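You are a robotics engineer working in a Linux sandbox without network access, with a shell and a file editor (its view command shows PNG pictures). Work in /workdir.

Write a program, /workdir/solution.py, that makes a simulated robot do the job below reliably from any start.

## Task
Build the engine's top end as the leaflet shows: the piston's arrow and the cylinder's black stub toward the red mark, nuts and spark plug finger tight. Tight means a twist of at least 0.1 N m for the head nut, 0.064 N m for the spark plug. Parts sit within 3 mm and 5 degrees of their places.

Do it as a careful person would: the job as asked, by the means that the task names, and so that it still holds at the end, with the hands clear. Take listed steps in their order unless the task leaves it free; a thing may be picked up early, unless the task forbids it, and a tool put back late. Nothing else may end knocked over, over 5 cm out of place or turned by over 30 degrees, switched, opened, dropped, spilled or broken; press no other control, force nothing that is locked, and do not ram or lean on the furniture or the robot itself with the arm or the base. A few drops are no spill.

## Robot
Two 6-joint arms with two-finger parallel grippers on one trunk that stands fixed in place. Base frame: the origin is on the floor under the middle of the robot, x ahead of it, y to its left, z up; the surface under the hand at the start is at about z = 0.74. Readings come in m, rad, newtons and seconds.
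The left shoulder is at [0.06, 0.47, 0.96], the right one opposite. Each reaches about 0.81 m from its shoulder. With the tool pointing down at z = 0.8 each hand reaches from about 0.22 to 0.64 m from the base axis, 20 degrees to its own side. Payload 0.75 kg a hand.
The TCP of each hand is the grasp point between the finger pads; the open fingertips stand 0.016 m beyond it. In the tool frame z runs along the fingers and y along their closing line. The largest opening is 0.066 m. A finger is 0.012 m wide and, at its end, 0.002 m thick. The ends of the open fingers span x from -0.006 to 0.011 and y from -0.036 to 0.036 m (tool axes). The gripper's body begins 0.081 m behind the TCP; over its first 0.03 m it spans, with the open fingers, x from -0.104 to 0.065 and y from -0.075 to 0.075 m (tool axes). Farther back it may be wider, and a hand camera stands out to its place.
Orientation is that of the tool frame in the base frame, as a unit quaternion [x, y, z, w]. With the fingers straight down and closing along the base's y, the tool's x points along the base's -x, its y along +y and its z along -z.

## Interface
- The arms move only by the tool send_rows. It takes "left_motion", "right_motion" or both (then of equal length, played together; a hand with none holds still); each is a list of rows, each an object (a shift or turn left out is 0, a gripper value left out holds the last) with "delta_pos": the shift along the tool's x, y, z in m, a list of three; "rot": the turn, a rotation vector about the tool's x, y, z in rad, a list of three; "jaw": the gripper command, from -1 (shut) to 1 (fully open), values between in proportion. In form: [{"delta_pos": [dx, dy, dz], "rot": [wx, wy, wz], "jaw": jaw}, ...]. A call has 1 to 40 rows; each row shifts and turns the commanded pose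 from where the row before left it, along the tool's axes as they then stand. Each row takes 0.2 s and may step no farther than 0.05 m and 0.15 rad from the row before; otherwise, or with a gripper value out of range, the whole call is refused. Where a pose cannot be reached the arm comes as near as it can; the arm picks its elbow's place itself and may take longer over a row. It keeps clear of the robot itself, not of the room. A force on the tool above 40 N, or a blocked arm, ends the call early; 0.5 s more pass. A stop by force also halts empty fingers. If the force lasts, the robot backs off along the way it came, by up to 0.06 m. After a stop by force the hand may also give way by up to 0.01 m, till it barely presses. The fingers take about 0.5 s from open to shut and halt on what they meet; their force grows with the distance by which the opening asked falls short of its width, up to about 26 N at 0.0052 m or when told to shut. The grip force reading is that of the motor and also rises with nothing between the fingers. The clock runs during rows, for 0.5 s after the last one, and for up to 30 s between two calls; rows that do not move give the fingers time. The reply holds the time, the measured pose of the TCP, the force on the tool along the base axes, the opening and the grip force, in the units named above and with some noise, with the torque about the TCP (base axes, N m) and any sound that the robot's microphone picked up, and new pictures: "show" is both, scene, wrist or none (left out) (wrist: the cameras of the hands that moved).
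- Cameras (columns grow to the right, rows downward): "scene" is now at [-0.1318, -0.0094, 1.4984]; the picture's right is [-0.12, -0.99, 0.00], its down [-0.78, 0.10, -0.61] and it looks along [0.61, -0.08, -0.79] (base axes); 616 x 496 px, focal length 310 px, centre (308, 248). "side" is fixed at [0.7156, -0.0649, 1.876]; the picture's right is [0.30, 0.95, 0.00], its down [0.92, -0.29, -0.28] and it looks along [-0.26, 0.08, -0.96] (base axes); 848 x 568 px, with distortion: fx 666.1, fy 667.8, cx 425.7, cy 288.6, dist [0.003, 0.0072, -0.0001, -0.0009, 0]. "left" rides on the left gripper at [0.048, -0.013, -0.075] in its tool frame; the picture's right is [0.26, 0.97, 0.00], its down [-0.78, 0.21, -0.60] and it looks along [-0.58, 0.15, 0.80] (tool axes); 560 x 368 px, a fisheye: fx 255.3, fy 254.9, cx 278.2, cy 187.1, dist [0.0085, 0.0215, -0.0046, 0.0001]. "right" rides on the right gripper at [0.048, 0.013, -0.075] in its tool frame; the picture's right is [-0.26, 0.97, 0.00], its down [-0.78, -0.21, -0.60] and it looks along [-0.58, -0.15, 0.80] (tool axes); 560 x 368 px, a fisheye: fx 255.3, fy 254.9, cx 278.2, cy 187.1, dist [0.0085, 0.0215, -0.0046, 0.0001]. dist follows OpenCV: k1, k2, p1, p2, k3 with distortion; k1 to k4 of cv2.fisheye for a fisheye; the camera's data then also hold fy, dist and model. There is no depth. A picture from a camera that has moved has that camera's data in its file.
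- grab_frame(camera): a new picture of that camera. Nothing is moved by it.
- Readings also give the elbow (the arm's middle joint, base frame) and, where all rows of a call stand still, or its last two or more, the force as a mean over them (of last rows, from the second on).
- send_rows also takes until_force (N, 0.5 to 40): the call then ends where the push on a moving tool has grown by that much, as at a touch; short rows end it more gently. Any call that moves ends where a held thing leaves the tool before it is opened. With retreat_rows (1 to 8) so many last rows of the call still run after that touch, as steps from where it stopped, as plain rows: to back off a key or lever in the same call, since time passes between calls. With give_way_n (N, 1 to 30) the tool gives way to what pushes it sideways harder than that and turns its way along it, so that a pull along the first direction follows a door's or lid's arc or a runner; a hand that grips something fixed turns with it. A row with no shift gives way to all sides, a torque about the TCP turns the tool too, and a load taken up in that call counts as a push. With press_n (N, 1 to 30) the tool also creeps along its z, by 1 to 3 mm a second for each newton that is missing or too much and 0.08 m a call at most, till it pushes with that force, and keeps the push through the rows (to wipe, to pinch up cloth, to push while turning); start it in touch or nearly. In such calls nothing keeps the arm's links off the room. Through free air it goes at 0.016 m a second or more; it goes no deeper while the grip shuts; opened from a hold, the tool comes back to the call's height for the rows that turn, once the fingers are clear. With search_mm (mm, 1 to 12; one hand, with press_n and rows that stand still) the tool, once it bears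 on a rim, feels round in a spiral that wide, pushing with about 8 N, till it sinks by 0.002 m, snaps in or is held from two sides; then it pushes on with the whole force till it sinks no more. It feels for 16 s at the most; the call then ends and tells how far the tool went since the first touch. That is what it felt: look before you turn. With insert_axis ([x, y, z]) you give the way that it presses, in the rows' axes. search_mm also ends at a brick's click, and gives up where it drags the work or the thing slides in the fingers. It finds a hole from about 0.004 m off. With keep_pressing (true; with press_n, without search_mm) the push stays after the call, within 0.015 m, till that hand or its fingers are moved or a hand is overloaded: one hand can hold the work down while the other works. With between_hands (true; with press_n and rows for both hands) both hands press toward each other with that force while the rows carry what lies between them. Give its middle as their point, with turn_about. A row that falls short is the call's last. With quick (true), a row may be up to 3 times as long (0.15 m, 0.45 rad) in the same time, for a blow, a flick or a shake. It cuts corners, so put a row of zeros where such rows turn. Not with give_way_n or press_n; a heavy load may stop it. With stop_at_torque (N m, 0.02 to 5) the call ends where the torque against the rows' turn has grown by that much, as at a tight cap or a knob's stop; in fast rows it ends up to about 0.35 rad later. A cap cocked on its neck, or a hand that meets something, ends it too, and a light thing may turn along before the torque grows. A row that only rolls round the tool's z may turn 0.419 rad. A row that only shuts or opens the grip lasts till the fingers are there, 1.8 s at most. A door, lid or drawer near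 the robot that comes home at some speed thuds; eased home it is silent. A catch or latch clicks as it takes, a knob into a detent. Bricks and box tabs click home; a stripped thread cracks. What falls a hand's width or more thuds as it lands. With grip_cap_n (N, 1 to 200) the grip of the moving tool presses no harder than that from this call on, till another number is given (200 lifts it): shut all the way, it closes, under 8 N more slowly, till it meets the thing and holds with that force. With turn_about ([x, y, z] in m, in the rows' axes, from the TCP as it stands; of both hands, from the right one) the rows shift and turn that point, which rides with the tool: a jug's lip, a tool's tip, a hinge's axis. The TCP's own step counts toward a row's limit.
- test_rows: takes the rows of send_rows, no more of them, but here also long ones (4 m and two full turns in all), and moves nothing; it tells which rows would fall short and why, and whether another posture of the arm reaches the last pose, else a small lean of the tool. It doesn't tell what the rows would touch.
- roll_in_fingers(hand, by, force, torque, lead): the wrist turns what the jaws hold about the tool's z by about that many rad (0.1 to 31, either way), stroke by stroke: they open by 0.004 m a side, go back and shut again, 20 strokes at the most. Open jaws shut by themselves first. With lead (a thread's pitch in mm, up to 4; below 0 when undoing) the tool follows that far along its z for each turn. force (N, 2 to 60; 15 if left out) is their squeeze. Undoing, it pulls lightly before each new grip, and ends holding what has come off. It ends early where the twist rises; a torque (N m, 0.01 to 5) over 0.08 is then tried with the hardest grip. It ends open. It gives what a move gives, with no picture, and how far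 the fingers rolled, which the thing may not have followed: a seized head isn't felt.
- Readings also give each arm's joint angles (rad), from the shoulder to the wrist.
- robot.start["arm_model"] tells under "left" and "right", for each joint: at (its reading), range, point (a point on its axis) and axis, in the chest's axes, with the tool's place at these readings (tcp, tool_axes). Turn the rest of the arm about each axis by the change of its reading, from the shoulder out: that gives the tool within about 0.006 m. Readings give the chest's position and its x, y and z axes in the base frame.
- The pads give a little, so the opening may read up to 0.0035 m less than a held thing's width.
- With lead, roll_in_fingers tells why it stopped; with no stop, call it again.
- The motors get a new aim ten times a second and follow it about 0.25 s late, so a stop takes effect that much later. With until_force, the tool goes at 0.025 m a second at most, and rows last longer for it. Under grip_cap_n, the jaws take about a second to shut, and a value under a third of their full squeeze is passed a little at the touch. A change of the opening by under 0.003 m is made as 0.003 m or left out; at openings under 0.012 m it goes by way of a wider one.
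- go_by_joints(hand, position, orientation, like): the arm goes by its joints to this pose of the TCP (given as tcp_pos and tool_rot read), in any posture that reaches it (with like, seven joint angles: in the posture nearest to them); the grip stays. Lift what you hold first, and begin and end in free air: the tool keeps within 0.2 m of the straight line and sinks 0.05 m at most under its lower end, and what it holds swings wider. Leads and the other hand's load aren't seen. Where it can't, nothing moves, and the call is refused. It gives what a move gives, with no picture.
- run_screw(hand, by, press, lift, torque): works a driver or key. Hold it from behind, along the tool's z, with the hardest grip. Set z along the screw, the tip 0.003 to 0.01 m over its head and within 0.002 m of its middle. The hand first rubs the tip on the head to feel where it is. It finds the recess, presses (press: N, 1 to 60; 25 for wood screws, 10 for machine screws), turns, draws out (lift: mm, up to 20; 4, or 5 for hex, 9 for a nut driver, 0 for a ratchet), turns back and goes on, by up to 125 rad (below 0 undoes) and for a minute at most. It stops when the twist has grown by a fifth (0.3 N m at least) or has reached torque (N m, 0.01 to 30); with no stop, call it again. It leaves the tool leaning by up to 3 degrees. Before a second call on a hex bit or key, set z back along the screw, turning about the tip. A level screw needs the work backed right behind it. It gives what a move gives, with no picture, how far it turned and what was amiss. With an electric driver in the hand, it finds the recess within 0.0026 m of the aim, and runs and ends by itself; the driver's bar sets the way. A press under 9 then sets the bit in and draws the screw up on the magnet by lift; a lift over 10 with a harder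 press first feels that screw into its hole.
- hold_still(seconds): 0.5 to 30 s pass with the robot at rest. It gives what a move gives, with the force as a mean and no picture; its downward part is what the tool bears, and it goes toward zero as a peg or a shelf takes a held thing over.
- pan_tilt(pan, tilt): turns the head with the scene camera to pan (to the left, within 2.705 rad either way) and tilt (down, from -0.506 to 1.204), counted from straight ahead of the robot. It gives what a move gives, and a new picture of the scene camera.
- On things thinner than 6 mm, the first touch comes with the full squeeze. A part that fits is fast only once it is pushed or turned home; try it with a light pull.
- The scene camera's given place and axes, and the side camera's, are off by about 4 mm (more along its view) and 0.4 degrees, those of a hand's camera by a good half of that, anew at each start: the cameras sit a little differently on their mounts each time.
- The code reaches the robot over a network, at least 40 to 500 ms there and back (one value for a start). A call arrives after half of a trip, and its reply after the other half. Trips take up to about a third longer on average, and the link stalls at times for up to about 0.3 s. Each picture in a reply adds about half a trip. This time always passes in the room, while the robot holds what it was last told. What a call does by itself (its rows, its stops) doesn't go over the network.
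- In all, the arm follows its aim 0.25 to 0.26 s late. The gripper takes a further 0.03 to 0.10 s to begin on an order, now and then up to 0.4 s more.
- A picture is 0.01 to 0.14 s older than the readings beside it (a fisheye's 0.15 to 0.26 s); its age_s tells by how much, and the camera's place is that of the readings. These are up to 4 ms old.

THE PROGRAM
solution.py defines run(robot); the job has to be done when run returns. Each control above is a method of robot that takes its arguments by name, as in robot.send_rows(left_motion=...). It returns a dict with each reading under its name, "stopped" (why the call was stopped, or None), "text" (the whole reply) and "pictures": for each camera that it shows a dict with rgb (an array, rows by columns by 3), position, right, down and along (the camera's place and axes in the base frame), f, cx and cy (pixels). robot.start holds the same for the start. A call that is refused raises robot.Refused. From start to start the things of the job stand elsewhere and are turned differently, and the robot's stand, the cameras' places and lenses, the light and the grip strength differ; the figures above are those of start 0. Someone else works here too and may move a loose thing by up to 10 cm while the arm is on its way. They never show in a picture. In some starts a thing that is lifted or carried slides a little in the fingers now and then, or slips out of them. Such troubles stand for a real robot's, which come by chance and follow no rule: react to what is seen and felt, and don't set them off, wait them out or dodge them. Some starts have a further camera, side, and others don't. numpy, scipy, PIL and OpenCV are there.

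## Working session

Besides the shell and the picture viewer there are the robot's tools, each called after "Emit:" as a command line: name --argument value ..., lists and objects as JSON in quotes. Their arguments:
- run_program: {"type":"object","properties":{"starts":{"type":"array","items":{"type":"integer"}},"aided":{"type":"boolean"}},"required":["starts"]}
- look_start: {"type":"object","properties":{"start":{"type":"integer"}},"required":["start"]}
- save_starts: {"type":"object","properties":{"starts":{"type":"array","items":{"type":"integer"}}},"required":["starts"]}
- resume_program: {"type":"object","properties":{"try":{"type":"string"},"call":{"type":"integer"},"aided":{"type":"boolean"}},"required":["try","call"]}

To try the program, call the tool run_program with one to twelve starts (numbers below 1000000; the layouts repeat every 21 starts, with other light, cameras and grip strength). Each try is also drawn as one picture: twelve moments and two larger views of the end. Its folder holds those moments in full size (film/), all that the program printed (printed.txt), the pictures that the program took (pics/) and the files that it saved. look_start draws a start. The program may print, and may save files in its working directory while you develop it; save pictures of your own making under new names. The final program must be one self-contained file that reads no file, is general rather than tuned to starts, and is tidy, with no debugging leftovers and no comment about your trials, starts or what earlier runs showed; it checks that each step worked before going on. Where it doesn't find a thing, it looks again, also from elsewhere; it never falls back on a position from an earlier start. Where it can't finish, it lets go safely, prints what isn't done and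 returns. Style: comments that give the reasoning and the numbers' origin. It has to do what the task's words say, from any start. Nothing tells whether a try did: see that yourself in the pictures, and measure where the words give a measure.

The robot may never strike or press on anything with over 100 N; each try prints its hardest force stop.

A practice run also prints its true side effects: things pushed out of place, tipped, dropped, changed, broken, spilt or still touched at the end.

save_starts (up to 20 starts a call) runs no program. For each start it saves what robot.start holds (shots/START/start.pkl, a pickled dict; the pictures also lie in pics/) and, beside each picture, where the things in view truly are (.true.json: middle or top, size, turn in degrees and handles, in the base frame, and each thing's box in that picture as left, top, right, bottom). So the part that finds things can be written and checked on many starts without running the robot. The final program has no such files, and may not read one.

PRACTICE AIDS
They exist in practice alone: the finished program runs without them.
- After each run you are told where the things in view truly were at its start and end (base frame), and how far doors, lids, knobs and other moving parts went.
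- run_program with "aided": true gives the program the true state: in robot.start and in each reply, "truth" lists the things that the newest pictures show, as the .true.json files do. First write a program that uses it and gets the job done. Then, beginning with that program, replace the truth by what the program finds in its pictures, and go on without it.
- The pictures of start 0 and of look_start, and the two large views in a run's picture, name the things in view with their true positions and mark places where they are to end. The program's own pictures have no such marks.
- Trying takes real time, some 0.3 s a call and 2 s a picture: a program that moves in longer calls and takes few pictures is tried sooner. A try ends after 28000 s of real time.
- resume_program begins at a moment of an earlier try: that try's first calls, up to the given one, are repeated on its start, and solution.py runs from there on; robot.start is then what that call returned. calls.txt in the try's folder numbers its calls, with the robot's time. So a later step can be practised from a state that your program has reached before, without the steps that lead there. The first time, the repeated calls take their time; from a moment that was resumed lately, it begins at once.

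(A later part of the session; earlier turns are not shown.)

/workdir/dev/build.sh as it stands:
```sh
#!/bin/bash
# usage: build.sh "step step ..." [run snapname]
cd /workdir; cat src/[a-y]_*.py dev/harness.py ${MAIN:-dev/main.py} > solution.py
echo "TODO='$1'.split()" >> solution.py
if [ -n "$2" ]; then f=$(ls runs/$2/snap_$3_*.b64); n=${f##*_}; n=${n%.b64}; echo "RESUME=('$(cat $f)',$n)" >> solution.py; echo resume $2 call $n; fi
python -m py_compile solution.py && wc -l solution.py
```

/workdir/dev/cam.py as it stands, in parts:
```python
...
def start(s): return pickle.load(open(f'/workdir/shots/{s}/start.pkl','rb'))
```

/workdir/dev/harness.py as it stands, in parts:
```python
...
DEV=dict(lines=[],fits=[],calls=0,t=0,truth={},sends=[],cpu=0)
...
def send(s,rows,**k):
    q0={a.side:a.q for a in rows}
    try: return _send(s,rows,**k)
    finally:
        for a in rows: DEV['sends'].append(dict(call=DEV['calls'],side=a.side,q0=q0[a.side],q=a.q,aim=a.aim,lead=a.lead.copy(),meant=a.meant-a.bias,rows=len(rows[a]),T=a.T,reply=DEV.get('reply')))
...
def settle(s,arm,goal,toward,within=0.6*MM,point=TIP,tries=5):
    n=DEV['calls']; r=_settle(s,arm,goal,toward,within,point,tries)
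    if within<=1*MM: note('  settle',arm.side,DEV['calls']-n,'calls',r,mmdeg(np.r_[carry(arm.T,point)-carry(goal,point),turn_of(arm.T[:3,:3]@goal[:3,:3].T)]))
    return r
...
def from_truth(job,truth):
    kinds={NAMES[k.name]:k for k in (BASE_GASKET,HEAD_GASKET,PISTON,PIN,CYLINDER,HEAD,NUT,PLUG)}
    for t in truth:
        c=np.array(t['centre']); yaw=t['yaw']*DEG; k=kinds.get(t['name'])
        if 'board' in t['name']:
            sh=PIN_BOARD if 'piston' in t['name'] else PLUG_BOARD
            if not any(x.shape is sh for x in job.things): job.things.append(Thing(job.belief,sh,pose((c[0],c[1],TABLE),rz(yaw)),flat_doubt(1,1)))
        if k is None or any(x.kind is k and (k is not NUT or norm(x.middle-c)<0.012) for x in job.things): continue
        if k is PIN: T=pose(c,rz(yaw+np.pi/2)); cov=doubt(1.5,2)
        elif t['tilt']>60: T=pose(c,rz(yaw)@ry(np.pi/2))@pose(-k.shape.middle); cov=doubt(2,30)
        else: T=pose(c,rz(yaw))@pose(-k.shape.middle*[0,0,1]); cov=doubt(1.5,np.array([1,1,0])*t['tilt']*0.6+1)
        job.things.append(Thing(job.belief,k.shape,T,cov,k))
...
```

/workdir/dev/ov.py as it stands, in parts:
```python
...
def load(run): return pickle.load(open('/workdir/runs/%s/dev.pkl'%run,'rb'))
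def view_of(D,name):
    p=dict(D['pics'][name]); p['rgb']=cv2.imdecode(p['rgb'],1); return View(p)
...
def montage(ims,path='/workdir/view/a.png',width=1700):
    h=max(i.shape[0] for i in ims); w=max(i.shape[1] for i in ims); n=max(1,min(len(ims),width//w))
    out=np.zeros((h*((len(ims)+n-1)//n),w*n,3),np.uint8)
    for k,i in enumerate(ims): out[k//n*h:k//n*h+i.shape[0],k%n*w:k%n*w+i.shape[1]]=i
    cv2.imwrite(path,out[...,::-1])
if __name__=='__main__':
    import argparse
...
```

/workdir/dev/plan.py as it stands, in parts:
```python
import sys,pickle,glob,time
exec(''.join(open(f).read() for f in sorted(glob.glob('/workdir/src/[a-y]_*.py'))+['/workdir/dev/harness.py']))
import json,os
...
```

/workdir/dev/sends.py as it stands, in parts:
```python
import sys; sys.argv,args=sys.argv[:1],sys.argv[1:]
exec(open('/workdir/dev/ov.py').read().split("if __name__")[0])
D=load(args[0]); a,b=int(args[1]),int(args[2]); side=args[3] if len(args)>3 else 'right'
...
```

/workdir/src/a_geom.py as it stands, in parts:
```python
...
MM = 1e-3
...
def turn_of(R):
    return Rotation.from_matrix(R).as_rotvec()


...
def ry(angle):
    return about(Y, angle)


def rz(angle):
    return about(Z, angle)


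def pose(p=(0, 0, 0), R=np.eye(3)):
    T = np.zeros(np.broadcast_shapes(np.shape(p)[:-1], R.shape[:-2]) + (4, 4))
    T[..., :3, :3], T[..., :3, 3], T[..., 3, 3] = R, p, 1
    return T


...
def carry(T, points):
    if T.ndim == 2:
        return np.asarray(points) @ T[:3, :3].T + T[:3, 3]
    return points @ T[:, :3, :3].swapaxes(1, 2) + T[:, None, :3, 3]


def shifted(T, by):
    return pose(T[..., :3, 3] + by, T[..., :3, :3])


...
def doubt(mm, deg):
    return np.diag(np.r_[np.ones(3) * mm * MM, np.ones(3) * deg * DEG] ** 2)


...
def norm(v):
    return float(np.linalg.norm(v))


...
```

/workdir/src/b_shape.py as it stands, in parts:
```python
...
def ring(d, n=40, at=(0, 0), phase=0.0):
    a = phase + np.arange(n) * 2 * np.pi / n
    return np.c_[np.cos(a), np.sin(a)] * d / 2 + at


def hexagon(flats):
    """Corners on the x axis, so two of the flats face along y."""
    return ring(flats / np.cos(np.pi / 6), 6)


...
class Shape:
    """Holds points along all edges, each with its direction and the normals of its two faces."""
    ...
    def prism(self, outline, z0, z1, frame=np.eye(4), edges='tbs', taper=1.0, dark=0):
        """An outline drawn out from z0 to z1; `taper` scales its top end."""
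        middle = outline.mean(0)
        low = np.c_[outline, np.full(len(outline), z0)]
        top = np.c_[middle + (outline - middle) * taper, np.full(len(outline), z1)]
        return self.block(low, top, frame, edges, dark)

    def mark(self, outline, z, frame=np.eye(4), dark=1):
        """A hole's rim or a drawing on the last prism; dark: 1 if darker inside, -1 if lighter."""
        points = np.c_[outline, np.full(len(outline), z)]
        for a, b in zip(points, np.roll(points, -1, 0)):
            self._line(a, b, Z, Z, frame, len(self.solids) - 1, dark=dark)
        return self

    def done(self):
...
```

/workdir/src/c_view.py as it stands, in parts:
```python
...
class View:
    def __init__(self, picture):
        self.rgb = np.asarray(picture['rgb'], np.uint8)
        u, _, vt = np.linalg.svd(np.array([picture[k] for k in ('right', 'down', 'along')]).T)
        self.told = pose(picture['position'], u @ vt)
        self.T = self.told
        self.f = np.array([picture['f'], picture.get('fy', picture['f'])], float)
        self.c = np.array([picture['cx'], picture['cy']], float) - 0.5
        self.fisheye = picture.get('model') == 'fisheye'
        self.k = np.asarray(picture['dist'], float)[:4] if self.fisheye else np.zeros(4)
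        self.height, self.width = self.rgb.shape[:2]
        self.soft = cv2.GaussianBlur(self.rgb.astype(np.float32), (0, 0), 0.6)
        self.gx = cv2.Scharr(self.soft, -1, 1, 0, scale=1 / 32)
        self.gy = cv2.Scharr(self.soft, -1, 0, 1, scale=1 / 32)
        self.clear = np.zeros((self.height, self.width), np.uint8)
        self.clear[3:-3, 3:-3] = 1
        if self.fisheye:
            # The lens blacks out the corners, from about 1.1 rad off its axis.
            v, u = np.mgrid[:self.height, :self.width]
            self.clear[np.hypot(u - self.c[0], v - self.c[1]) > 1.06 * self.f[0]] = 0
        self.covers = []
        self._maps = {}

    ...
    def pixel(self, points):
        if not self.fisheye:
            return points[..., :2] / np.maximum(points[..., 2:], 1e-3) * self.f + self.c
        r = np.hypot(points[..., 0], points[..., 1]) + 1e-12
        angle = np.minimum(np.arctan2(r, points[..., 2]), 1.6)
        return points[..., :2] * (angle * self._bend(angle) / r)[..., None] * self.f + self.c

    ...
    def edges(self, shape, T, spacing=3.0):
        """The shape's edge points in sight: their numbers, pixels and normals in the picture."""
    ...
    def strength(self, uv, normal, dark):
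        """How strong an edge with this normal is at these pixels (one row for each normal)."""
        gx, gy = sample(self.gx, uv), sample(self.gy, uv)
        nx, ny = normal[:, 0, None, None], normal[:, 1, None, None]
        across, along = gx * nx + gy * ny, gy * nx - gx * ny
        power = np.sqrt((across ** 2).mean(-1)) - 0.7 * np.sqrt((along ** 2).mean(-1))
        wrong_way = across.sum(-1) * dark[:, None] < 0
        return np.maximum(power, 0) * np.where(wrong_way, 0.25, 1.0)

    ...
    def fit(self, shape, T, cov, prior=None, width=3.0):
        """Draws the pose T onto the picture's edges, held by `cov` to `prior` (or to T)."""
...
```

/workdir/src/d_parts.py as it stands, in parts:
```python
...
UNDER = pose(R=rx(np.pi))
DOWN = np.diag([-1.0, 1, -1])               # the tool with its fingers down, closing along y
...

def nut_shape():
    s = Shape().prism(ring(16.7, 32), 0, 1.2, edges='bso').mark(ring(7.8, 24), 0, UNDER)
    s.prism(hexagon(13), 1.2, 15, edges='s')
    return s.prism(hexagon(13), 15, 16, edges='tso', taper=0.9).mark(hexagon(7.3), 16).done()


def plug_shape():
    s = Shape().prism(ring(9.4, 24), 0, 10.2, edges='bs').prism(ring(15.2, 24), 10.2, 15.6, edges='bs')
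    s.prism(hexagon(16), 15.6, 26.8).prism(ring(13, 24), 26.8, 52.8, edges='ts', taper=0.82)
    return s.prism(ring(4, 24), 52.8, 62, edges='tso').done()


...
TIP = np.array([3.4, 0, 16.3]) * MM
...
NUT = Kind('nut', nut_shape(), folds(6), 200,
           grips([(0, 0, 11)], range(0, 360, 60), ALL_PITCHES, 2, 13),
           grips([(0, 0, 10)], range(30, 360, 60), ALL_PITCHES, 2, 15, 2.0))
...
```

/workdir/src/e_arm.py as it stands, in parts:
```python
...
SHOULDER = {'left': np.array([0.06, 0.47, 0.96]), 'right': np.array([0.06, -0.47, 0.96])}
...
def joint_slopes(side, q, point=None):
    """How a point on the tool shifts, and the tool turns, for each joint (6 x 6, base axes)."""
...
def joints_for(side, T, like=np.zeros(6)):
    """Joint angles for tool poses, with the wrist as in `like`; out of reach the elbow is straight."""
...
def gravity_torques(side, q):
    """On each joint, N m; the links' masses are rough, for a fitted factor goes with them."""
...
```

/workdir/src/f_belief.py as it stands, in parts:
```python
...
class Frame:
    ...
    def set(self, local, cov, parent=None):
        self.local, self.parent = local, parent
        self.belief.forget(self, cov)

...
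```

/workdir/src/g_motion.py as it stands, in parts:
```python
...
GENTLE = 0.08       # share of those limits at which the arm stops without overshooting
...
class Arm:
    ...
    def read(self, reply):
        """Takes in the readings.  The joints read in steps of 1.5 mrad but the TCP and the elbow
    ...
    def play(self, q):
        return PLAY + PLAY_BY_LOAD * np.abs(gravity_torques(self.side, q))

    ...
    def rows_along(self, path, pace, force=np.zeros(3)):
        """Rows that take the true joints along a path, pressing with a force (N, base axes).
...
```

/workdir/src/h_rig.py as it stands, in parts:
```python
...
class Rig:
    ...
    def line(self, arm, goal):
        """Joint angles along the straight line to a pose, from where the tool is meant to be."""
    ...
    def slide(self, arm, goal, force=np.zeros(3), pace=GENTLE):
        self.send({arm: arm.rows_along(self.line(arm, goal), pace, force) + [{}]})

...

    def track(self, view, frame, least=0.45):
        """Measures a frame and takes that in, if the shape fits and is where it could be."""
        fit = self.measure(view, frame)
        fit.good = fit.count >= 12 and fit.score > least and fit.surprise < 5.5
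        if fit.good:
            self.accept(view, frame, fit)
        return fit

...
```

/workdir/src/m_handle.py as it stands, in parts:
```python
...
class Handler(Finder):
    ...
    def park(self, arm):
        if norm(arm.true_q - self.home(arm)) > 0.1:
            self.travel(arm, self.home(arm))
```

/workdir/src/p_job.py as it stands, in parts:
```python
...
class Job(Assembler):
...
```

View /workdir/view/a.png

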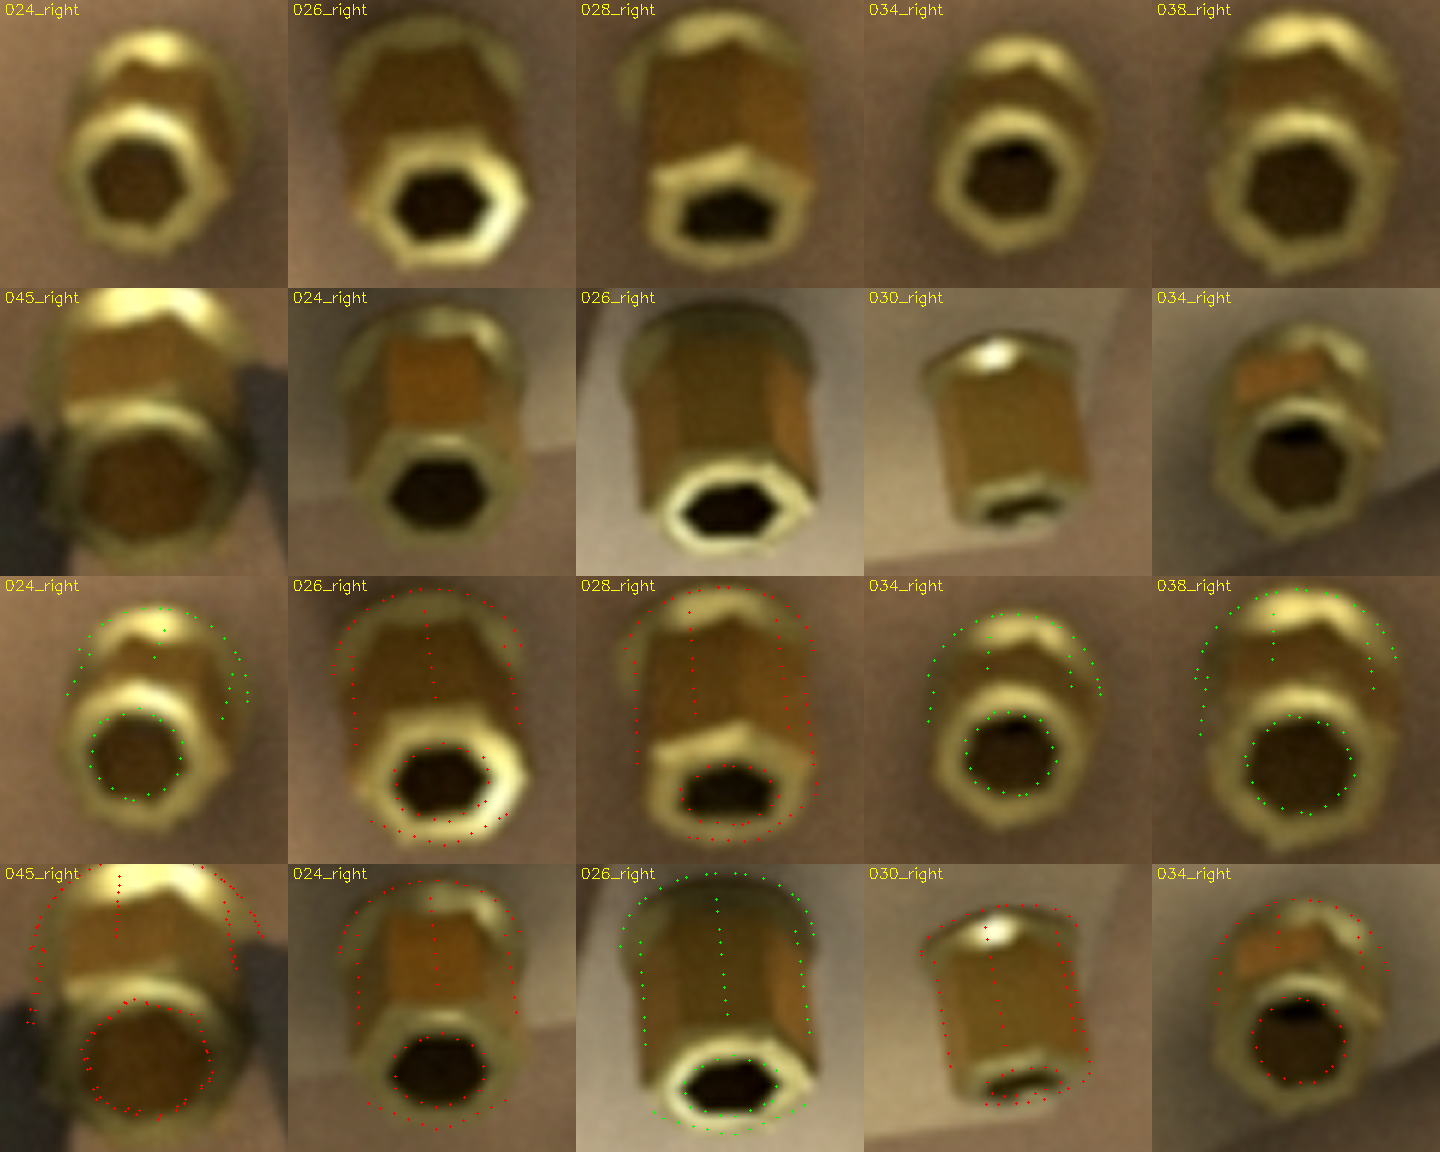

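```bash
cd /workdir; python - <<'E'
p='src/c_view.py'; s=open(p).read()
s=s.replace('''        self.gx = cv2.Scharr(self.soft, -1, 1, 0, scale=1 / 32)
        self.gy = cv2.Scharr(self.soft, -1, 0, 1, scale=1 / 32)
''','''        # Brass is as bright as the table but holds less blue, so yellowness is a fourth channel.
        green, blue = self.soft[..., 1], self.soft[..., 2]
        self.yellow = (green - blue) / (green + blue + 30)
        channels = np.dstack([self.soft, 300 * cv2.GaussianBlur(self.yellow, (0, 0), 0.5)]) * 1.1
        self.gx = cv2.Scharr(channels, -1, 1, 0, scale=1 / 32)
        self.gy = cv2.Scharr(channels, -1, 0, 1, scale=1 / 32)
''')
s=s.replace("wrong_way = across.sum(-1) * dark[:, None] < 0","wrong_way = across[..., :3].sum(-1) * dark[:, None] < 0")
open(p,'w').write(s)
p='dev/harness.py'; s=open(p).read()
s=s.replace("else: T=pose(c,rz(yaw))@","else: T=pose(c,rz(yaw+(k is NUT)*np.pi/6))@")
open(p,'w').write(s)
E
cat > dev/fitnut.py <<'E'
exec(open('/workdir/dev/ov.py').read().split("if __name__")[0])
items=[]
for run in ('010_start13','010_start8'):
    D=load(run); seen=set()
    for f in D['fits']:
        if f['what']=='nut' and f['pic'] not in seen:
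            seen.add(f['pic']); v=view_of(D,f['pic']); v.covers=[(eval(k),T) for k,T in f['covers'] if k]
            items.append([v,f['T']@pose(R=rz(np.pi/6))])
def shape(p):
    s = Shape().prism(ring(p['fl'], 32), 0, p['fh'], edges='bso').mark(ring(7.8, 24), 0, UNDER)
    s.prism(ring(p['fl'],32),p['fh'],p['ch'],edges='',taper=0.78)
    s.prism(hexagon(p['af']), p['ch']-0.5, p['hz'], edges='stb')
    return s.prism(hexagon(p['af']), p['hz'], p['h'], edges='', taper=0.87).mark(hexagon(p['hole']), p['h']).done()
P=dict(fl=16.7,fh=1.2,ch=3.0,af=13,hz=15.2,h=16,hole=7.2)
def score(p,keep=False):
    sh=shape(p); tot=[]
    for it in items:
        f=it[0].fit(sh,it[1],doubt(0.7,np.array([2,2,6])),width=1.7 if keep else 1.0); tot.append(f.score)
        if keep: it[1]=f.T
    return np.array(tot)
score(P,True); print(score(P,True).round(2))
for rnd in range(3):
    for k in P:
        if k in('h',): continue
        c=[(score({**P,k:P[k]+d}).mean(),P[k]+d) for d in (-0.6,-0.3,0,0.3,0.6) if not(k=='hz' and P[k]+d>15.9) and P[k]+d>0.1]
        P[k]=round(max(c)[1],2)
    print(P,score(P,True).round(2))
ims=[]; sh=shape(P)
for v,T in items:
    im=cv2.resize(v.rgb,None,fx=6,fy=6,interpolation=cv2.INTER_CUBIC); i,uv,n=v.edges(sh,T,1.5)
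    for p in (uv+0.5)*6-0.5: cv2.circle(im,(int(round(p[0])),int(round(p[1]))),1,(0,255,0),-1)
    c=(v.pixel(carry(T,sh.middle))*6).astype(int); ims.append(im[c[1]-140:c[1]+140,c[0]-140:c[0]+140])
montage(ims)
E
python dev/fitnut.py
```

```text
[0.59 0.59 0.58 0.55 0.6  0.56 0.43 0.53 0.62 0.5  0.58 0.49]
{'fl': 16.7, 'fh': 1.2, 'ch': 3.3, 'af': 12.7, 'hz': 15.2, 'h': 16, 'hole': 7.5} [0.62 0.59 0.57 0.56 0.64 0.6  0.48 0.54 0.64 0.54 0.59 0.54]
{'fl': 16.7, 'fh': 0.9, 'ch': 3.3, 'af': 12.7, 'hz': 15.2, 'h': 16, 'hole': 7.5} [0.63 0.59 0.58 0.56 0.64 0.59 0.5  0.54 0.65 0.55 0.58 0.55]
{'fl': 16.4, 'fh': 0.9, 'ch': 3.9, 'af': 12.7, 'hz': 15.5, 'h': 16, 'hole': 7.5} [0.65 0.58 0.54 0.58 0.65 0.6  0.5  0.53 0.64 0.57 0.55 0.56]
```

View /workdir/view/a.png

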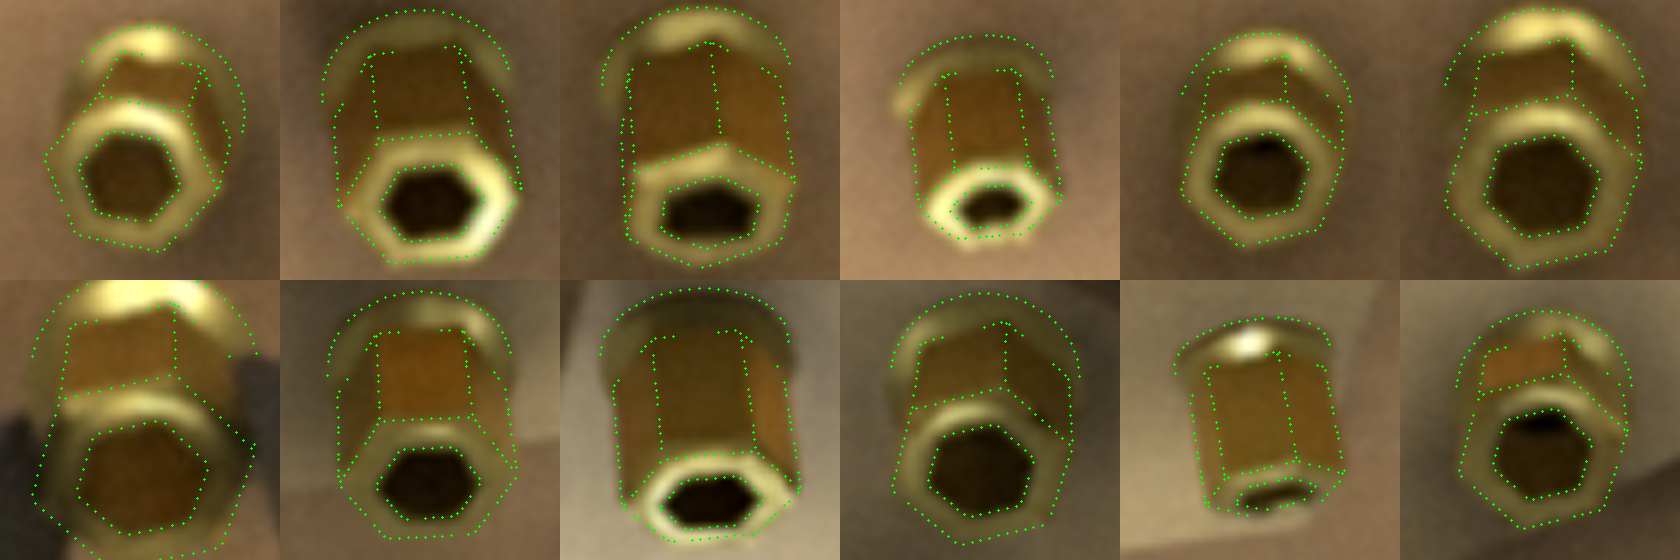

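```bash
cd /workdir; python - <<'E'
p='src/d_parts.py'; s=open(p).read()
a=s.index("def nut_shape"); b=s.index("def plug_shape")
s=s[:a]+'''def nut_shape():
    s = Shape().prism(ring(16.6, 32), 0, 1, edges='bso').mark(ring(7.8, 24), 0, UNDER)
    s.prism(ring(16.6, 32), 1, 3.2, edges='', taper=0.78).prism(hexagon(12.8), 2.9, 15.4)
    return s.prism(hexagon(12.8), 15.4, 16, edges='', taper=0.87).mark(hexagon(7.5), 16).done()


'''+s[b:]
open(p,'w').write(s)
E
sed -i 's/def track(self, view, frame, least=0.45)/def track(self, view, frame, least=0.4)/' src/h_rig.py; dev/build.sh "nut1"
```

```text
1903 solution.py
```

Emit:
run_program --starts '[13,8]' --aided true

```text
start 13: the program ran to its end; ended at 408 s after 159 calls; force stops 0; side effects: none; picture: runs/011_start13/film.png
truly, at the start (base frame, m): piston middle [0.537, 0.071, 0.757], turned 78.0 degrees; wrist pin middle [0.405, 0.183, 0.766], turned -95.0 degrees; green base gasket middle [0.412, 0.303, 0.763], turned -95.0 degrees; finned cylinder middle [0.318, 0.032, 0.767], turned 98.0 degrees; copper head gasket middle [0.468, -0.221, 0.763], turned -80.0 degrees; cylinder head middle [0.31, -0.155, 0.751], turned 102.0 degrees; head nut middle [0.369, -0.267, 0.748], turned -37.0 degrees; head nut middle [0.374, -0.166, 0.748], turned 30.0 degrees; head nut middle [0.465, -0.419, 0.748], turned 0.0 degrees; head nut middle [0.287, -0.466, 0.748], turned 121.0 degrees; spark plug middle [0.592, -0.402, 0.748], turned -66.0 degrees; head parts board middle [0.532, -0.27, 0.753], turned -80.0 degrees; piston parts board middle [0.462, 0.238, 0.752], turned -95.0 degrees
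truly, at the end (base frame, m): piston middle [0.537, 0.071, 0.757], turned 78.0 degrees; wrist pin middle [0.405, 0.183, 0.766], turned -95.0 degrees; green base gasket middle [0.412, 0.303, 0.763], turned -95.0 degrees; finned cylinder middle [0.318, 0.032, 0.767], turned 98.0 degrees; copper head gasket middle [0.468, -0.221, 0.763], turned -80.0 degrees; cylinder head middle [0.31, -0.155, 0.751], turned 102.0 degrees; head nut middle [0.443, -0.071, 0.913], turned 40.0 degrees; head nut middle [0.374, -0.166, 0.748], turned 30.0 degrees; head nut middle [0.465, -0.419, 0.748], turned 0.0 degrees; head nut middle [0.287, -0.466, 0.748], turned 121.0 degrees; spark plug middle [0.592, -0.402, 0.748], turned -66.0 degrees; top end leaflet middle [0.705, 0.114, 0.873], turned -86.0 degrees; piston parts board middle [0.462, 0.238, 0.752], turned -95.0 degrees; head parts board middle [0.532, -0.27, 0.753], turned -80.0 degrees
 159  408 END cpu 13.35

start 8: the program ran to its end; ended at 152 s after 58 calls; force stops 0; side effects: te nut2 is still touched; picture: runs/011_start8/film.png
truly, at the start (base frame, m): piston middle [0.474, -0.058, 0.765], turned 83.0 degrees; wrist pin middle [0.366, 0.098, 0.766], turned -93.0 degrees; green base gasket middle [0.37, 0.218, 0.763], turned -93.0 degrees; finned cylinder middle [0.546, 0.032, 0.773], turned -69.0 degrees; copper head gasket middle [0.393, -0.34, 0.763], turned -90.0 degrees; cylinder head middle [0.399, -0.143, 0.759], turned 92.0 degrees; head nut middle [0.275, -0.33, 0.748], turned -8.0 degrees; head nut middle [0.541, -0.459, 0.758], turned -133.0 degrees; head nut middle [0.304, -0.456, 0.748], turned -99.0 degrees; spark plug middle [0.584, -0.415, 0.748], turned 68.0 degrees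; head parts board middle [0.448, -0.4, 0.753], turned -90.0 degrees; folded blue t-shirt middle [0.48, 0.704, 0.769], turned -89.0 degrees; folded blue t-shirt middle [0.488, 0.695, 0.749], turned -91.0 degrees; piston parts board middle [0.422, 0.155, 0.752], turned -93.0 degrees
truly, at the end (base frame, m): piston middle [0.474, -0.058, 0.765], turned 83.0 degrees; wrist pin middle [0.366, 0.098, 0.766], turned -93.0 degrees; green base gasket middle [0.37, 0.218, 0.763], turned -93.0 degrees; finned cylinder middle [0.546, 0.032, 0.773], turned -69.0 degrees; copper head gasket middle [0.393, -0.34, 0.763], turned -90.0 degrees; cylinder head middle [0.399, -0.143, 0.759], turned 92.0 degrees; head nut middle [0.509, -0.204, 0.756], turned 40.0 degrees; head nut middle [0.275, -0.33, 0.748], turned -8.0 degrees; head nut middle [0.443, -0.171, 0.919], turned 113.0 degrees; head nut middle [0.304, -0.456, 0.748], turned -99.0 degrees; spark plug middle [0.584, -0.415, 0.748], turned 68.0 degrees; head parts board middle [0.448, -0.4, 0.753], turned -90.0 degrees; piston parts board middle [0.422, 0.155, 0.752], turned -93.0 degrees; top end leaflet middle [0.752, 0.056, 0.873], turned -96.0 degrees
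EXC Stopped('stopped in row 17 (right hand): the arm was blocked (hand on the other arm); the commanded pose is now the measured one') at send:996 < send:1826 < screw:1714 < nut:1888 < <lambda>:1896 < main:1902
  58  152 END cpu 6.632
```

```bash
cd /workdir; grep -v "  fit" runs/011_start13/notes.txt | cut -c1-250 | tail -n +5; grep -c BAD runs/011_start13/notes.txt
```

```text
  22   54 ===== nut1
  26   67 fetch nut direct 2.02 [inf, 0.48976772643383765] TRUE [221. -88.   8.] yaw -37.0 tilt 0 est-true [-3.3  2.1  1.2]
  31   83   settle right 1 calls True [-0.5 -0.2 -0.3 -0.1 -0.3 0.4]
  33   87   settle right 1 calls True [0.3 -0.6 -0.4 0.3 0.1 -0.3]
  36   91 grip nut right at[0. 0. 9.] az-60 p0 width 0.0122 off [0.5 -2.0 1.0 0.5 -0.0 -0.1] [0.6 -1.9 1.2 0.5 -0.0 -0.1]
  39   96 first stroke 0.002696 1 -180
  40   97 bring nut 0.3167
  46  117   settle right 1 calls True [-0.1 0.3 0.4 0.0 0.1 -0.2]
  47  118 align [0.3 0.4 0.4 0.6 -0.1 -0.4] sd [0.3 0.3 0.3 0.6 0.6 0.9] TRUE [ 25. -15. 185.] yaw 60.0 tilt 2 est-true [-6.2 -0.3  0. ]
  49  121 set on [0.1 0.2 -1.0 -0.1 -0.2 -0.1] TRUE [ 25. -14. 179.] yaw 61.0 tilt 0 est-true [-7.1 -0.4  0.6]
  51  131 turned [0.3 -0.1 -1.4 -0.0 -1.0 -118.9] TRUE [ 25. -15. 179.] yaw -58.0 tilt 0 est-true [-5.9 -0.3  0.2] 0.0122
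  55  137 let go [0.2 0.2 -1.6 2.0 0.4 -119.2] TRUE [ 25. -15. 179.] yaw -58.0 tilt 0 est-true [-6.  -0.5  0.1]
  55  137 strokes 0.03396 1 -80 at[0. 0. 9.] az0 p0
  59  155   settle right 2 calls True [0.7 -0.0 -0.0 -0.0 -0.1 -0.1]
  66  174 stroke 0 off [-0.1 0.8 5.6 -0.0 -0.2 0.3] shut 14 [(14.0, -0.08, 0.08), (14.0, -0.03, 0.03)] end [-0.7 -0.1 6.3 -0.3 0.2 -0.1] z 171.1 TRUE [ 26. -15. 179.] yaw -176.0 tilt 0 est-true [-5.8 -0.3 -0.1]
  73  192 stroke 1 off [1.7 -0.1 0.1 0.3 0.3 -0.1] shut 14 [(14.0, -0.03, 0.03), (12.2, -0.02, 0.02)] end [0.3 0.2 0.6 -0.1 -0.0 -0.1] z 170.7 TRUE [ 26. -14. 178.] yaw 40.0 tilt 0 est-true [-6.8 -0.3  0.6]
  80  209 stroke 2 off [-1.0 1.2 -0.7 -0.1 -0.1 -0.1] shut 12.2 [(12.2, -0.02, 0.02), (12.2, -0.04, 0.04)] end [-0.7 0.1 -0.5 0.2 -0.1 -0.3] z 170.1 TRUE [ 26. -15. 178.] yaw -79.0 tilt 0 est-true [-5.8 -0.3 -0.1]
  87  227 stroke 3 off [0.1 -0.9 0.7 0.0 0.1 -0.2] shut 12.2 [(12.2, -0.04, 0.04), (12.2, -0.06, 0.06)] end [-0.3 -0.1 0.8 -0.0 0.2 -0.0] z 169.7 TRUE [ 26. -14. 177.] yaw 160.0 tilt 0 est-true [-6.8 -0.2  0.6]
  94  244 stroke 4 off [0.3 -0.2 0.6 -0.0 -0.0 -0.1] shut 12.2 [(12.2, -0.03, 0.03), (12.2, 0.0, 0.0)] end [0.3 -0.1 1.1 -0.1 0.3 -0.1] z 169.5 TRUE [ 26. -14. 177.] yaw 40.0 tilt 0 est-true [-6.9 -0.2  0.3]
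 101  262 stroke 5 off [0.6 -0.8 -1.9 0.2 0.4 -0.2] shut 12.2 [(12.2, -0.02, 0.02), (12.2, -0.01, 0.01)] end [0.9 -0.3 -1.2 -0.2 0.3 -0.2] z 169 TRUE [ 26. -14. 176.] yaw -80.0 tilt 0 est-true [-6.8 -0.3  0.8]
 108  280 stroke 6 off [0.1 -0.5 1.4 0.0 0.0 -0.0] shut 12.2 [(12.2, -0.02, 0.02), (12.2, -0.01, 0.01)] end [-0.1 -0.1 2.3 -0.0 0.3 -0.1] z 168.5 TRUE [ 26. -14. 176.] yaw 161.0 tilt 0 est-true [-6.8 -0.3  0.3]
 115  298 stroke 7 off [1.0 0.4 0.2 -0.0 0.2 -0.1] shut 12.2 [(12.2, -0.03, 0.03), (12.2, -0.04, 0.04)] end [0.8 -0.1 0.8 0.1 0.3 -0.4] z 168.2 TRUE [ 26. -14. 176.] yaw 41.0 tilt 0 est-true [-6.7 -0.3  0. ]
 122  315 stroke 8 off [-0.5 -0.4 -0.2 -0.1 -0.0 -0.2] shut 12.2 [(12.2, -0.02, 0.02), (12.2, -0.02, 0.02)] end [-0.2 0.1 0.3 0.1 -0.1 -0.1] z 167.7 TRUE [ 26. -14. 175.] yaw -80.0 tilt 0 est-true [-6.8 -0.3  0.6]
 129  333 stroke 9 off [-0.0 -1.0 -0.8 0.1 0.3 -0.2] shut 12.2 [(12.2, -0.03, 0.03), (12.2, -0.04, 0.04)] end [0.3 -0.1 -0.4 -0.0 0.1 -0.2] z 167.3 TRUE [ 26. -14. 175.] yaw 160.0 tilt 0 est-true [-6.8 -0.3  0.2]
 136  350 stroke 10 off [-1.2 0.0 1.2 -0.2 -0.0 -0.4] shut 12.2 [(12.2, -0.03, 0.03), (12.2, -0.04, 0.04)] end [-1.2 0.1 1.8 -0.2 0.3 -0.4] z 166.8 TRUE [ 26. -14. 174.] yaw 40.0 tilt 0 est-true [-6.8 -0.3  0.6]
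 143  367 stroke 11 off [1.5 0.0 0.2 -0.0 0.2 0.0] shut 12.2 [(12.2, -0.01, 0.01), (12.2, -0.03, 0.03)] end [1.2 0.1 0.8 -0.1 0.4 -0.5] z 166.3 TRUE [ 26. -14. 174.] yaw -79.0 tilt 0 est-true [-6.8 -0.3  0.2]
 150  385 stroke 12 off [0.5 -0.4 -0.2 0.1 0.1 -0.1] shut 12.2 [(12.2, -0.05, 0.05), (12.2, -0.05, 0.05)] end [0.3 -0.0 0.7 -0.1 0.4 -0.2] z 165.8 TRUE [ 26. -14. 173.] yaw 160.0 tilt 0 est-true [-6.8 -0.3  0.7]
 157  403 stroke 13 off [0.1 0.2 1.2 -0.1 0.1 -0.2] shut 12.2 [(12.2, 0.01, -0.01), (12.2, -0.01, 0.01)] end [-0.0 0.0 1.8 -0.2 0.4 0.1] z 165.5 TRUE [ 26. -14. 173.] yaw 40.0 tilt 0 est-true [-6.7 -0.3  0.4]
 159  408 SNAP nut1
 159  408 END cpu 13.35
0
```

```bash
cd /workdir; cat > dev/sends.py <<'E'
import sys; sys.argv,args=sys.argv[:1],sys.argv[1:]
exec(open('/workdir/dev/ov.py').read().split("if __name__")[0])
D=load(args[0]); a,b=int(args[1]),int(args[2]); side=args[3] if len(args)>3 else 'right'
f=lambda v,p='%4.0f':' '.join(p%x for x in v)
last=None
for s in D['sends']:
    if s['side']!=side: continue
    if a<=s['call']<=b and last is not None and np.abs(s['aim']-last['aim']).max()>0:
        r=s['reply']; J=joint_slopes(side,s['q']); tau=-np.r_[J[:3,:3].T@r.get(side+'_mean force',r[side+'_contact_force']),J[3:,3:].T@r[side+'_ft_torque']]
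        print('%3d r%-2d'%(s['call'],s['rows']),'daim',f((s['aim']-last['aim'])*1e3),'|dq',f((s['q']-s['q0'])*1e3),'|lag',f((s['aim']-s['q'])*1e3,'%3.0f'),'|miss',f((s['meant']-s['q'])*1e3,'%3.0f'),'|tau',f(tau[:3],'%4.1f'))
    last=s
print(s['q'],gravity_torques(side,s['q']))
E
python dev/sends.py 011_start13 28 36; python dev/sends.py 011_start13 56 90
```

```text
 28 r35 daim   85 -221  170 -147 -136 4294 |dq   84 -195  171 -145 -135 4296 |lag   2 -20   7  -4  -5   3 |miss  -0   3  -1  -0  -2   0 |tau  0.5 -0.1  3.8
 29 r9  daim   -0   54    4    9  -30   -7 |dq   -1   24    2    9  -29   -2 |lag   2  10   8  -4  -6  -2 |miss   0   4   2  -9  -2   2 |tau  0.3  2.1  1.6
 31 r12 daim   -2   66   10    0  -71   -7 |dq    1   65   15   -8  -76   -6 |lag  -1  12   3   3  -0  -2 |miss  -3   2  -5   7   6  -1 |tau  0.3  2.7  2.6
 33 r10 daim   -3    2   -6    9    9   -3 |dq   -7    2   -6    7    5   -0 |lag   4  12   2  -5   4   3 |miss   5   0  -2  -8   4   5 |tau  0.2  2.7  2.6
 34 r7  daim    5   43   -1   -8  -40    5 |dq    7   46    0   -6  -34    3 |lag   2  10   1  -7  -3   5 |miss  -2  -3   0  -2  -7   2 |tau  0.2  1.7  0.5
[ 0.831  0.731  0.721 -0.019  1.639 -2.403] [ 0.     8.221  3.543  0.013  0.036 -0.   ]
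 57 r38 daim    4   41  -64  -11   58 -4858 |dq    7   38  -68   -7   63 -4854 |lag  -3   1   9  -0  -5  -5 |miss  -0   1  -6   1   5   3 |tau  0.0  3.3  3.0
 58 r22 daim   -0  -60  154   10 -135    9 |dq    0  -21  152    5 -133   -2 |lag  -3 -38  11   4  -7   5 |miss  -0   1  -4  -4   4   5 |tau -0.3  2.5  7.2
 59 r10 daim   -0    1   -4   -4    4    5 |dq   -1    3   -6   -6    4    7 |lag  -3 -39  14   6  -8   3 |miss   0  -2   3   2  -0  -2 |tau -0.5  1.3  5.3
 60 r11 daim    0   38   52    1  -50   -2 |dq   -2    0   68    4  -64    1 |lag  -2  -2  -3   4   6   1 |miss   2  -2 -16  -2  14  -3 |tau -0.2  1.9  2.0
 62 r13 daim    6   17  -39    0   17 1050 |dq    4   23  -41   -0   22 1042 |lag   1  -8  -1   2   3   9 |miss  -0  -8  -1  -4   3   5 |tau  0.6 -5.4 -7.3
 63 r12 daim   -8   15  -26    0   11 1043 |dq   -5   17  -31   -0   13 1046 |lag  -2 -10   4   2   1   7 |miss   1 -10   4  -4   1   3 |tau -0.3  2.3  2.7
 65 r29 daim    1  -71   65   -0  -28 -2100 |dq    0  -44   65    1  -31 -2089 |lag  -1 -37   7   0  -1  -7 |miss   2   2  -6  -5   7  -4 |tau -0.7  2.4  7.1
 67 r4  daim    1   41  -20   -4    5   -3 |dq   -0    3   -8   -5   -0   -7 |lag  -0   2  -6   2   5  -3 |miss   2   0  -1   0   8   3 |tau -0.2 -3.7 -7.1
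 69 r12 daim    6   17  -26   -0   17 1057 |dq    3   18  -30   -5   22 1054 |lag   3   1  -0   7  -0  -1 |miss   2  -1   5   5  -5  -2 |tau  0.8  0.9 -1.4
 70 r12 daim   -7   16  -25    0   11 1043 |dq   -2   13  -22    7   10 1040 |lag  -2   3  -3   0   1   2 |miss   0   2   2  -2  -4   1 |tau  0.2  1.4 -1.1
 72 r29 daim    1  -71   65    0  -28 -2100 |dq    1  -37   69    0  -33 -2098 |lag  -2 -32  -5   0   8  -1 |miss   0   5 -13  -2  11   6 |tau -0.3 -1.6  1.3
 74 r2  daim    0    3   -8   -1    7    5 |dq   -0   -1   -4   -2    9    5 |lag  -1 -27 -10   1   6  -0 |miss   1   6  -9   0   1   2 |tau  0.1 -4.2 -3.7
 76 r13 daim    6   56  -39    0   17 1057 |dq    6   27  -47   -7   25 1054 |lag  -2   2  -1   5   2   2 |miss  -4  -4  13   4 -12  -3 |tau  0.2  4.1  2.9
 77 r12 daim   -8   16  -26    0   11 1043 |dq   -6   12  -21    2    5 1037 |lag  -3   5  -5   3   7   8 |miss  -1  -0   9   2  -6   3 |tau -0.1 -0.9 -3.8
 79 r29 daim    1  -71   65    0  -28 -2100 |dq    2  -37   64    0  -34 -2096 |lag  -4 -35  -3   2  11  -3 |miss  -2  -1  -3   1   6  -1 |tau -0.2  0.0  3.7
 81 r2  daim   -2   -1   -0    1    2    0 |dq   -1   -1   -0    0   -0   -2 |lag  -5 -35  -3   3  13  -1 |miss  -2  -1  -1   1   4   2 |tau -0.6 -0.8  2.3
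 83 r13 daim    6   56  -39   -0   17 1057 |dq    3   23  -40   -1   22 1051 |lag  -1  -2  -2   5   5   2 |miss  -2  -6  14   3 -12  -3 |tau -0.1 -0.6 -4.5
 84 r12 daim   -8   15  -26    0   11 1043 |dq   -5   16  -28    2   12 1040 |lag  -4  -2   0   3   4   4 |miss  -1  -7  16   1 -13   0 |tau -0.1  3.1  1.2
 86 r29 daim    1  -71   65    0  -28 -2100 |dq    2  -35   66    1  -33 -2099 |lag  -4 -39   2   2   8  -4 |miss  -1  -5   4   1  -1  -0 |tau  0.0  2.3  6.8
 88 r2  daim   -1   -3    4   -0   -2    0 |dq   -1   -2    2    0   -2   -0 |lag  -4 -41   4   2   7  -2 |miss   0  -3   3  -0  -1   2 |tau -0.2  1.3  5.6
 90 r13 daim    6   56  -39    0   17 1057 |dq    3   21  -37   -2   20 1051 |lag  -0  -4   0   4   4   4 |miss  -0  -6  13   2 -12  -0 |tau  0.2 -0.7 -5.8
[ 0.831  0.731  0.721 -0.019  1.639 -2.403] [ 0.     8.221  3.543  0.013  0.036 -0.   ]
```

```bash
cd /workdir; cat > dev/m_resp.py <<'E'
def settle2(self, arm, goal, toward, within, point, pace, run, okgain, tries=6):
    before = shifted(goal, -run * toward)
    path = self.line(arm, before)
    back = path[-1]; q = joints_for(arm.side, goal, back)
    way = np.where(q > back, 1, -1)
    rows = arm.rows_along(path[:-1], 2 * GENTLE) if len(path) > 1 else []
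    for n,gain in enumerate([1.0] + [0.7] * (tries - 1)):
        rows += arm.rows_along([back - way * (0.003 + 0.3 * arm.play(q)), back], 2*GENTLE)+arm.rows_along([q], pace)
        self.send({arm: rows + [{}] * 2})
        rows = []
        miss = carry(goal, point) - carry(arm.T, point)
        ok = norm(miss - 0.6 * toward * (miss @ toward)) < within
        t = turn_of(goal[:3,:3]@arm.T[:3,:3].T); t=t*max(0,1-0.008/norm(t))
        step = np.linalg.solve(joint_slopes(arm.side,q,carry(arm.T,point)),np.r_[miss,t])
        arm.lead = np.clip(arm.lead + (okgain if ok else gain) * step, -0.045, 0.045)
        if ok: return n+1
    return 9
def main(robot):
    job=Job(robot); arm=job.right; arm.error[:]=0
    job.park(job.left)
    rng=np.random.default_rng(int(robot.start['right_tcp_pos'][0]*1e4)+int(abs(robot.start['pictures']['scene']['position'][0])*1e5))
    # free air, 0.13 m to the right of the engine in waist angle
    W=pose(SHOULDER['right'])@pose(R=rz(-0.45))@pose(-SHOULDER['right'])
    Ps=[W@pose((0.44,-0.07,0.925),rz(0.8)@DOWN),W@pose((0.46,-0.045,0.925),rz(0.8)@ry(-0.7)@DOWN),W@pose((0.46,-0.045,0.90),rz(1.57)@ry(-0.4)@DOWN)]
    for i,P in enumerate(Ps):
        q=joints_for('right',shifted(P,0.03*Z)); job.send({arm:arm.rows_along([q],0.7)})
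        for name in ('A','B','C','D'):
            res=[]; ns=[]
            for k in range(6):
                G=shifted(P,np.r_[rng.normal(0,0.003,2),0]); n=DEV['calls']; pace=GENTLE if name!='C' else GENTLE/2
                job.slide(arm,shifted(G,np.r_[rng.normal(0,0.002,2),0.015]),pace=0.2)
                if name=='A': job.settle(arm,G,-Z)
                else: settle2(job,arm,G,-Z,0.6*MM,TIP,pace,0.006,0.0 if name!='D' else 0.5)
                ns.append(DEV['calls']-n-1); m=[]
                for d in (0.005,0.012):
                    job.slide(arm,shifted(G,-d*Z),pace=pace); m.append(carry(arm.T,TIP)-carry(shifted(G,-d*Z),TIP))
                res.append(m)
            res=np.array(res)*1e3
            print(i,name,ns,'rms lat %.2f %.2f  z %.2f %.2f  max %.1f'%(*np.sqrt((res[:,:,:2]**2).sum(2).mean(0)),*np.sqrt((res[:,:,2]**2).mean(0)),np.linalg.norm(res[:,0,:2],axis=1).max()))
E
MAIN=dev/m_resp.py dev/build.sh ""
```

```text
1911 solution.py
```

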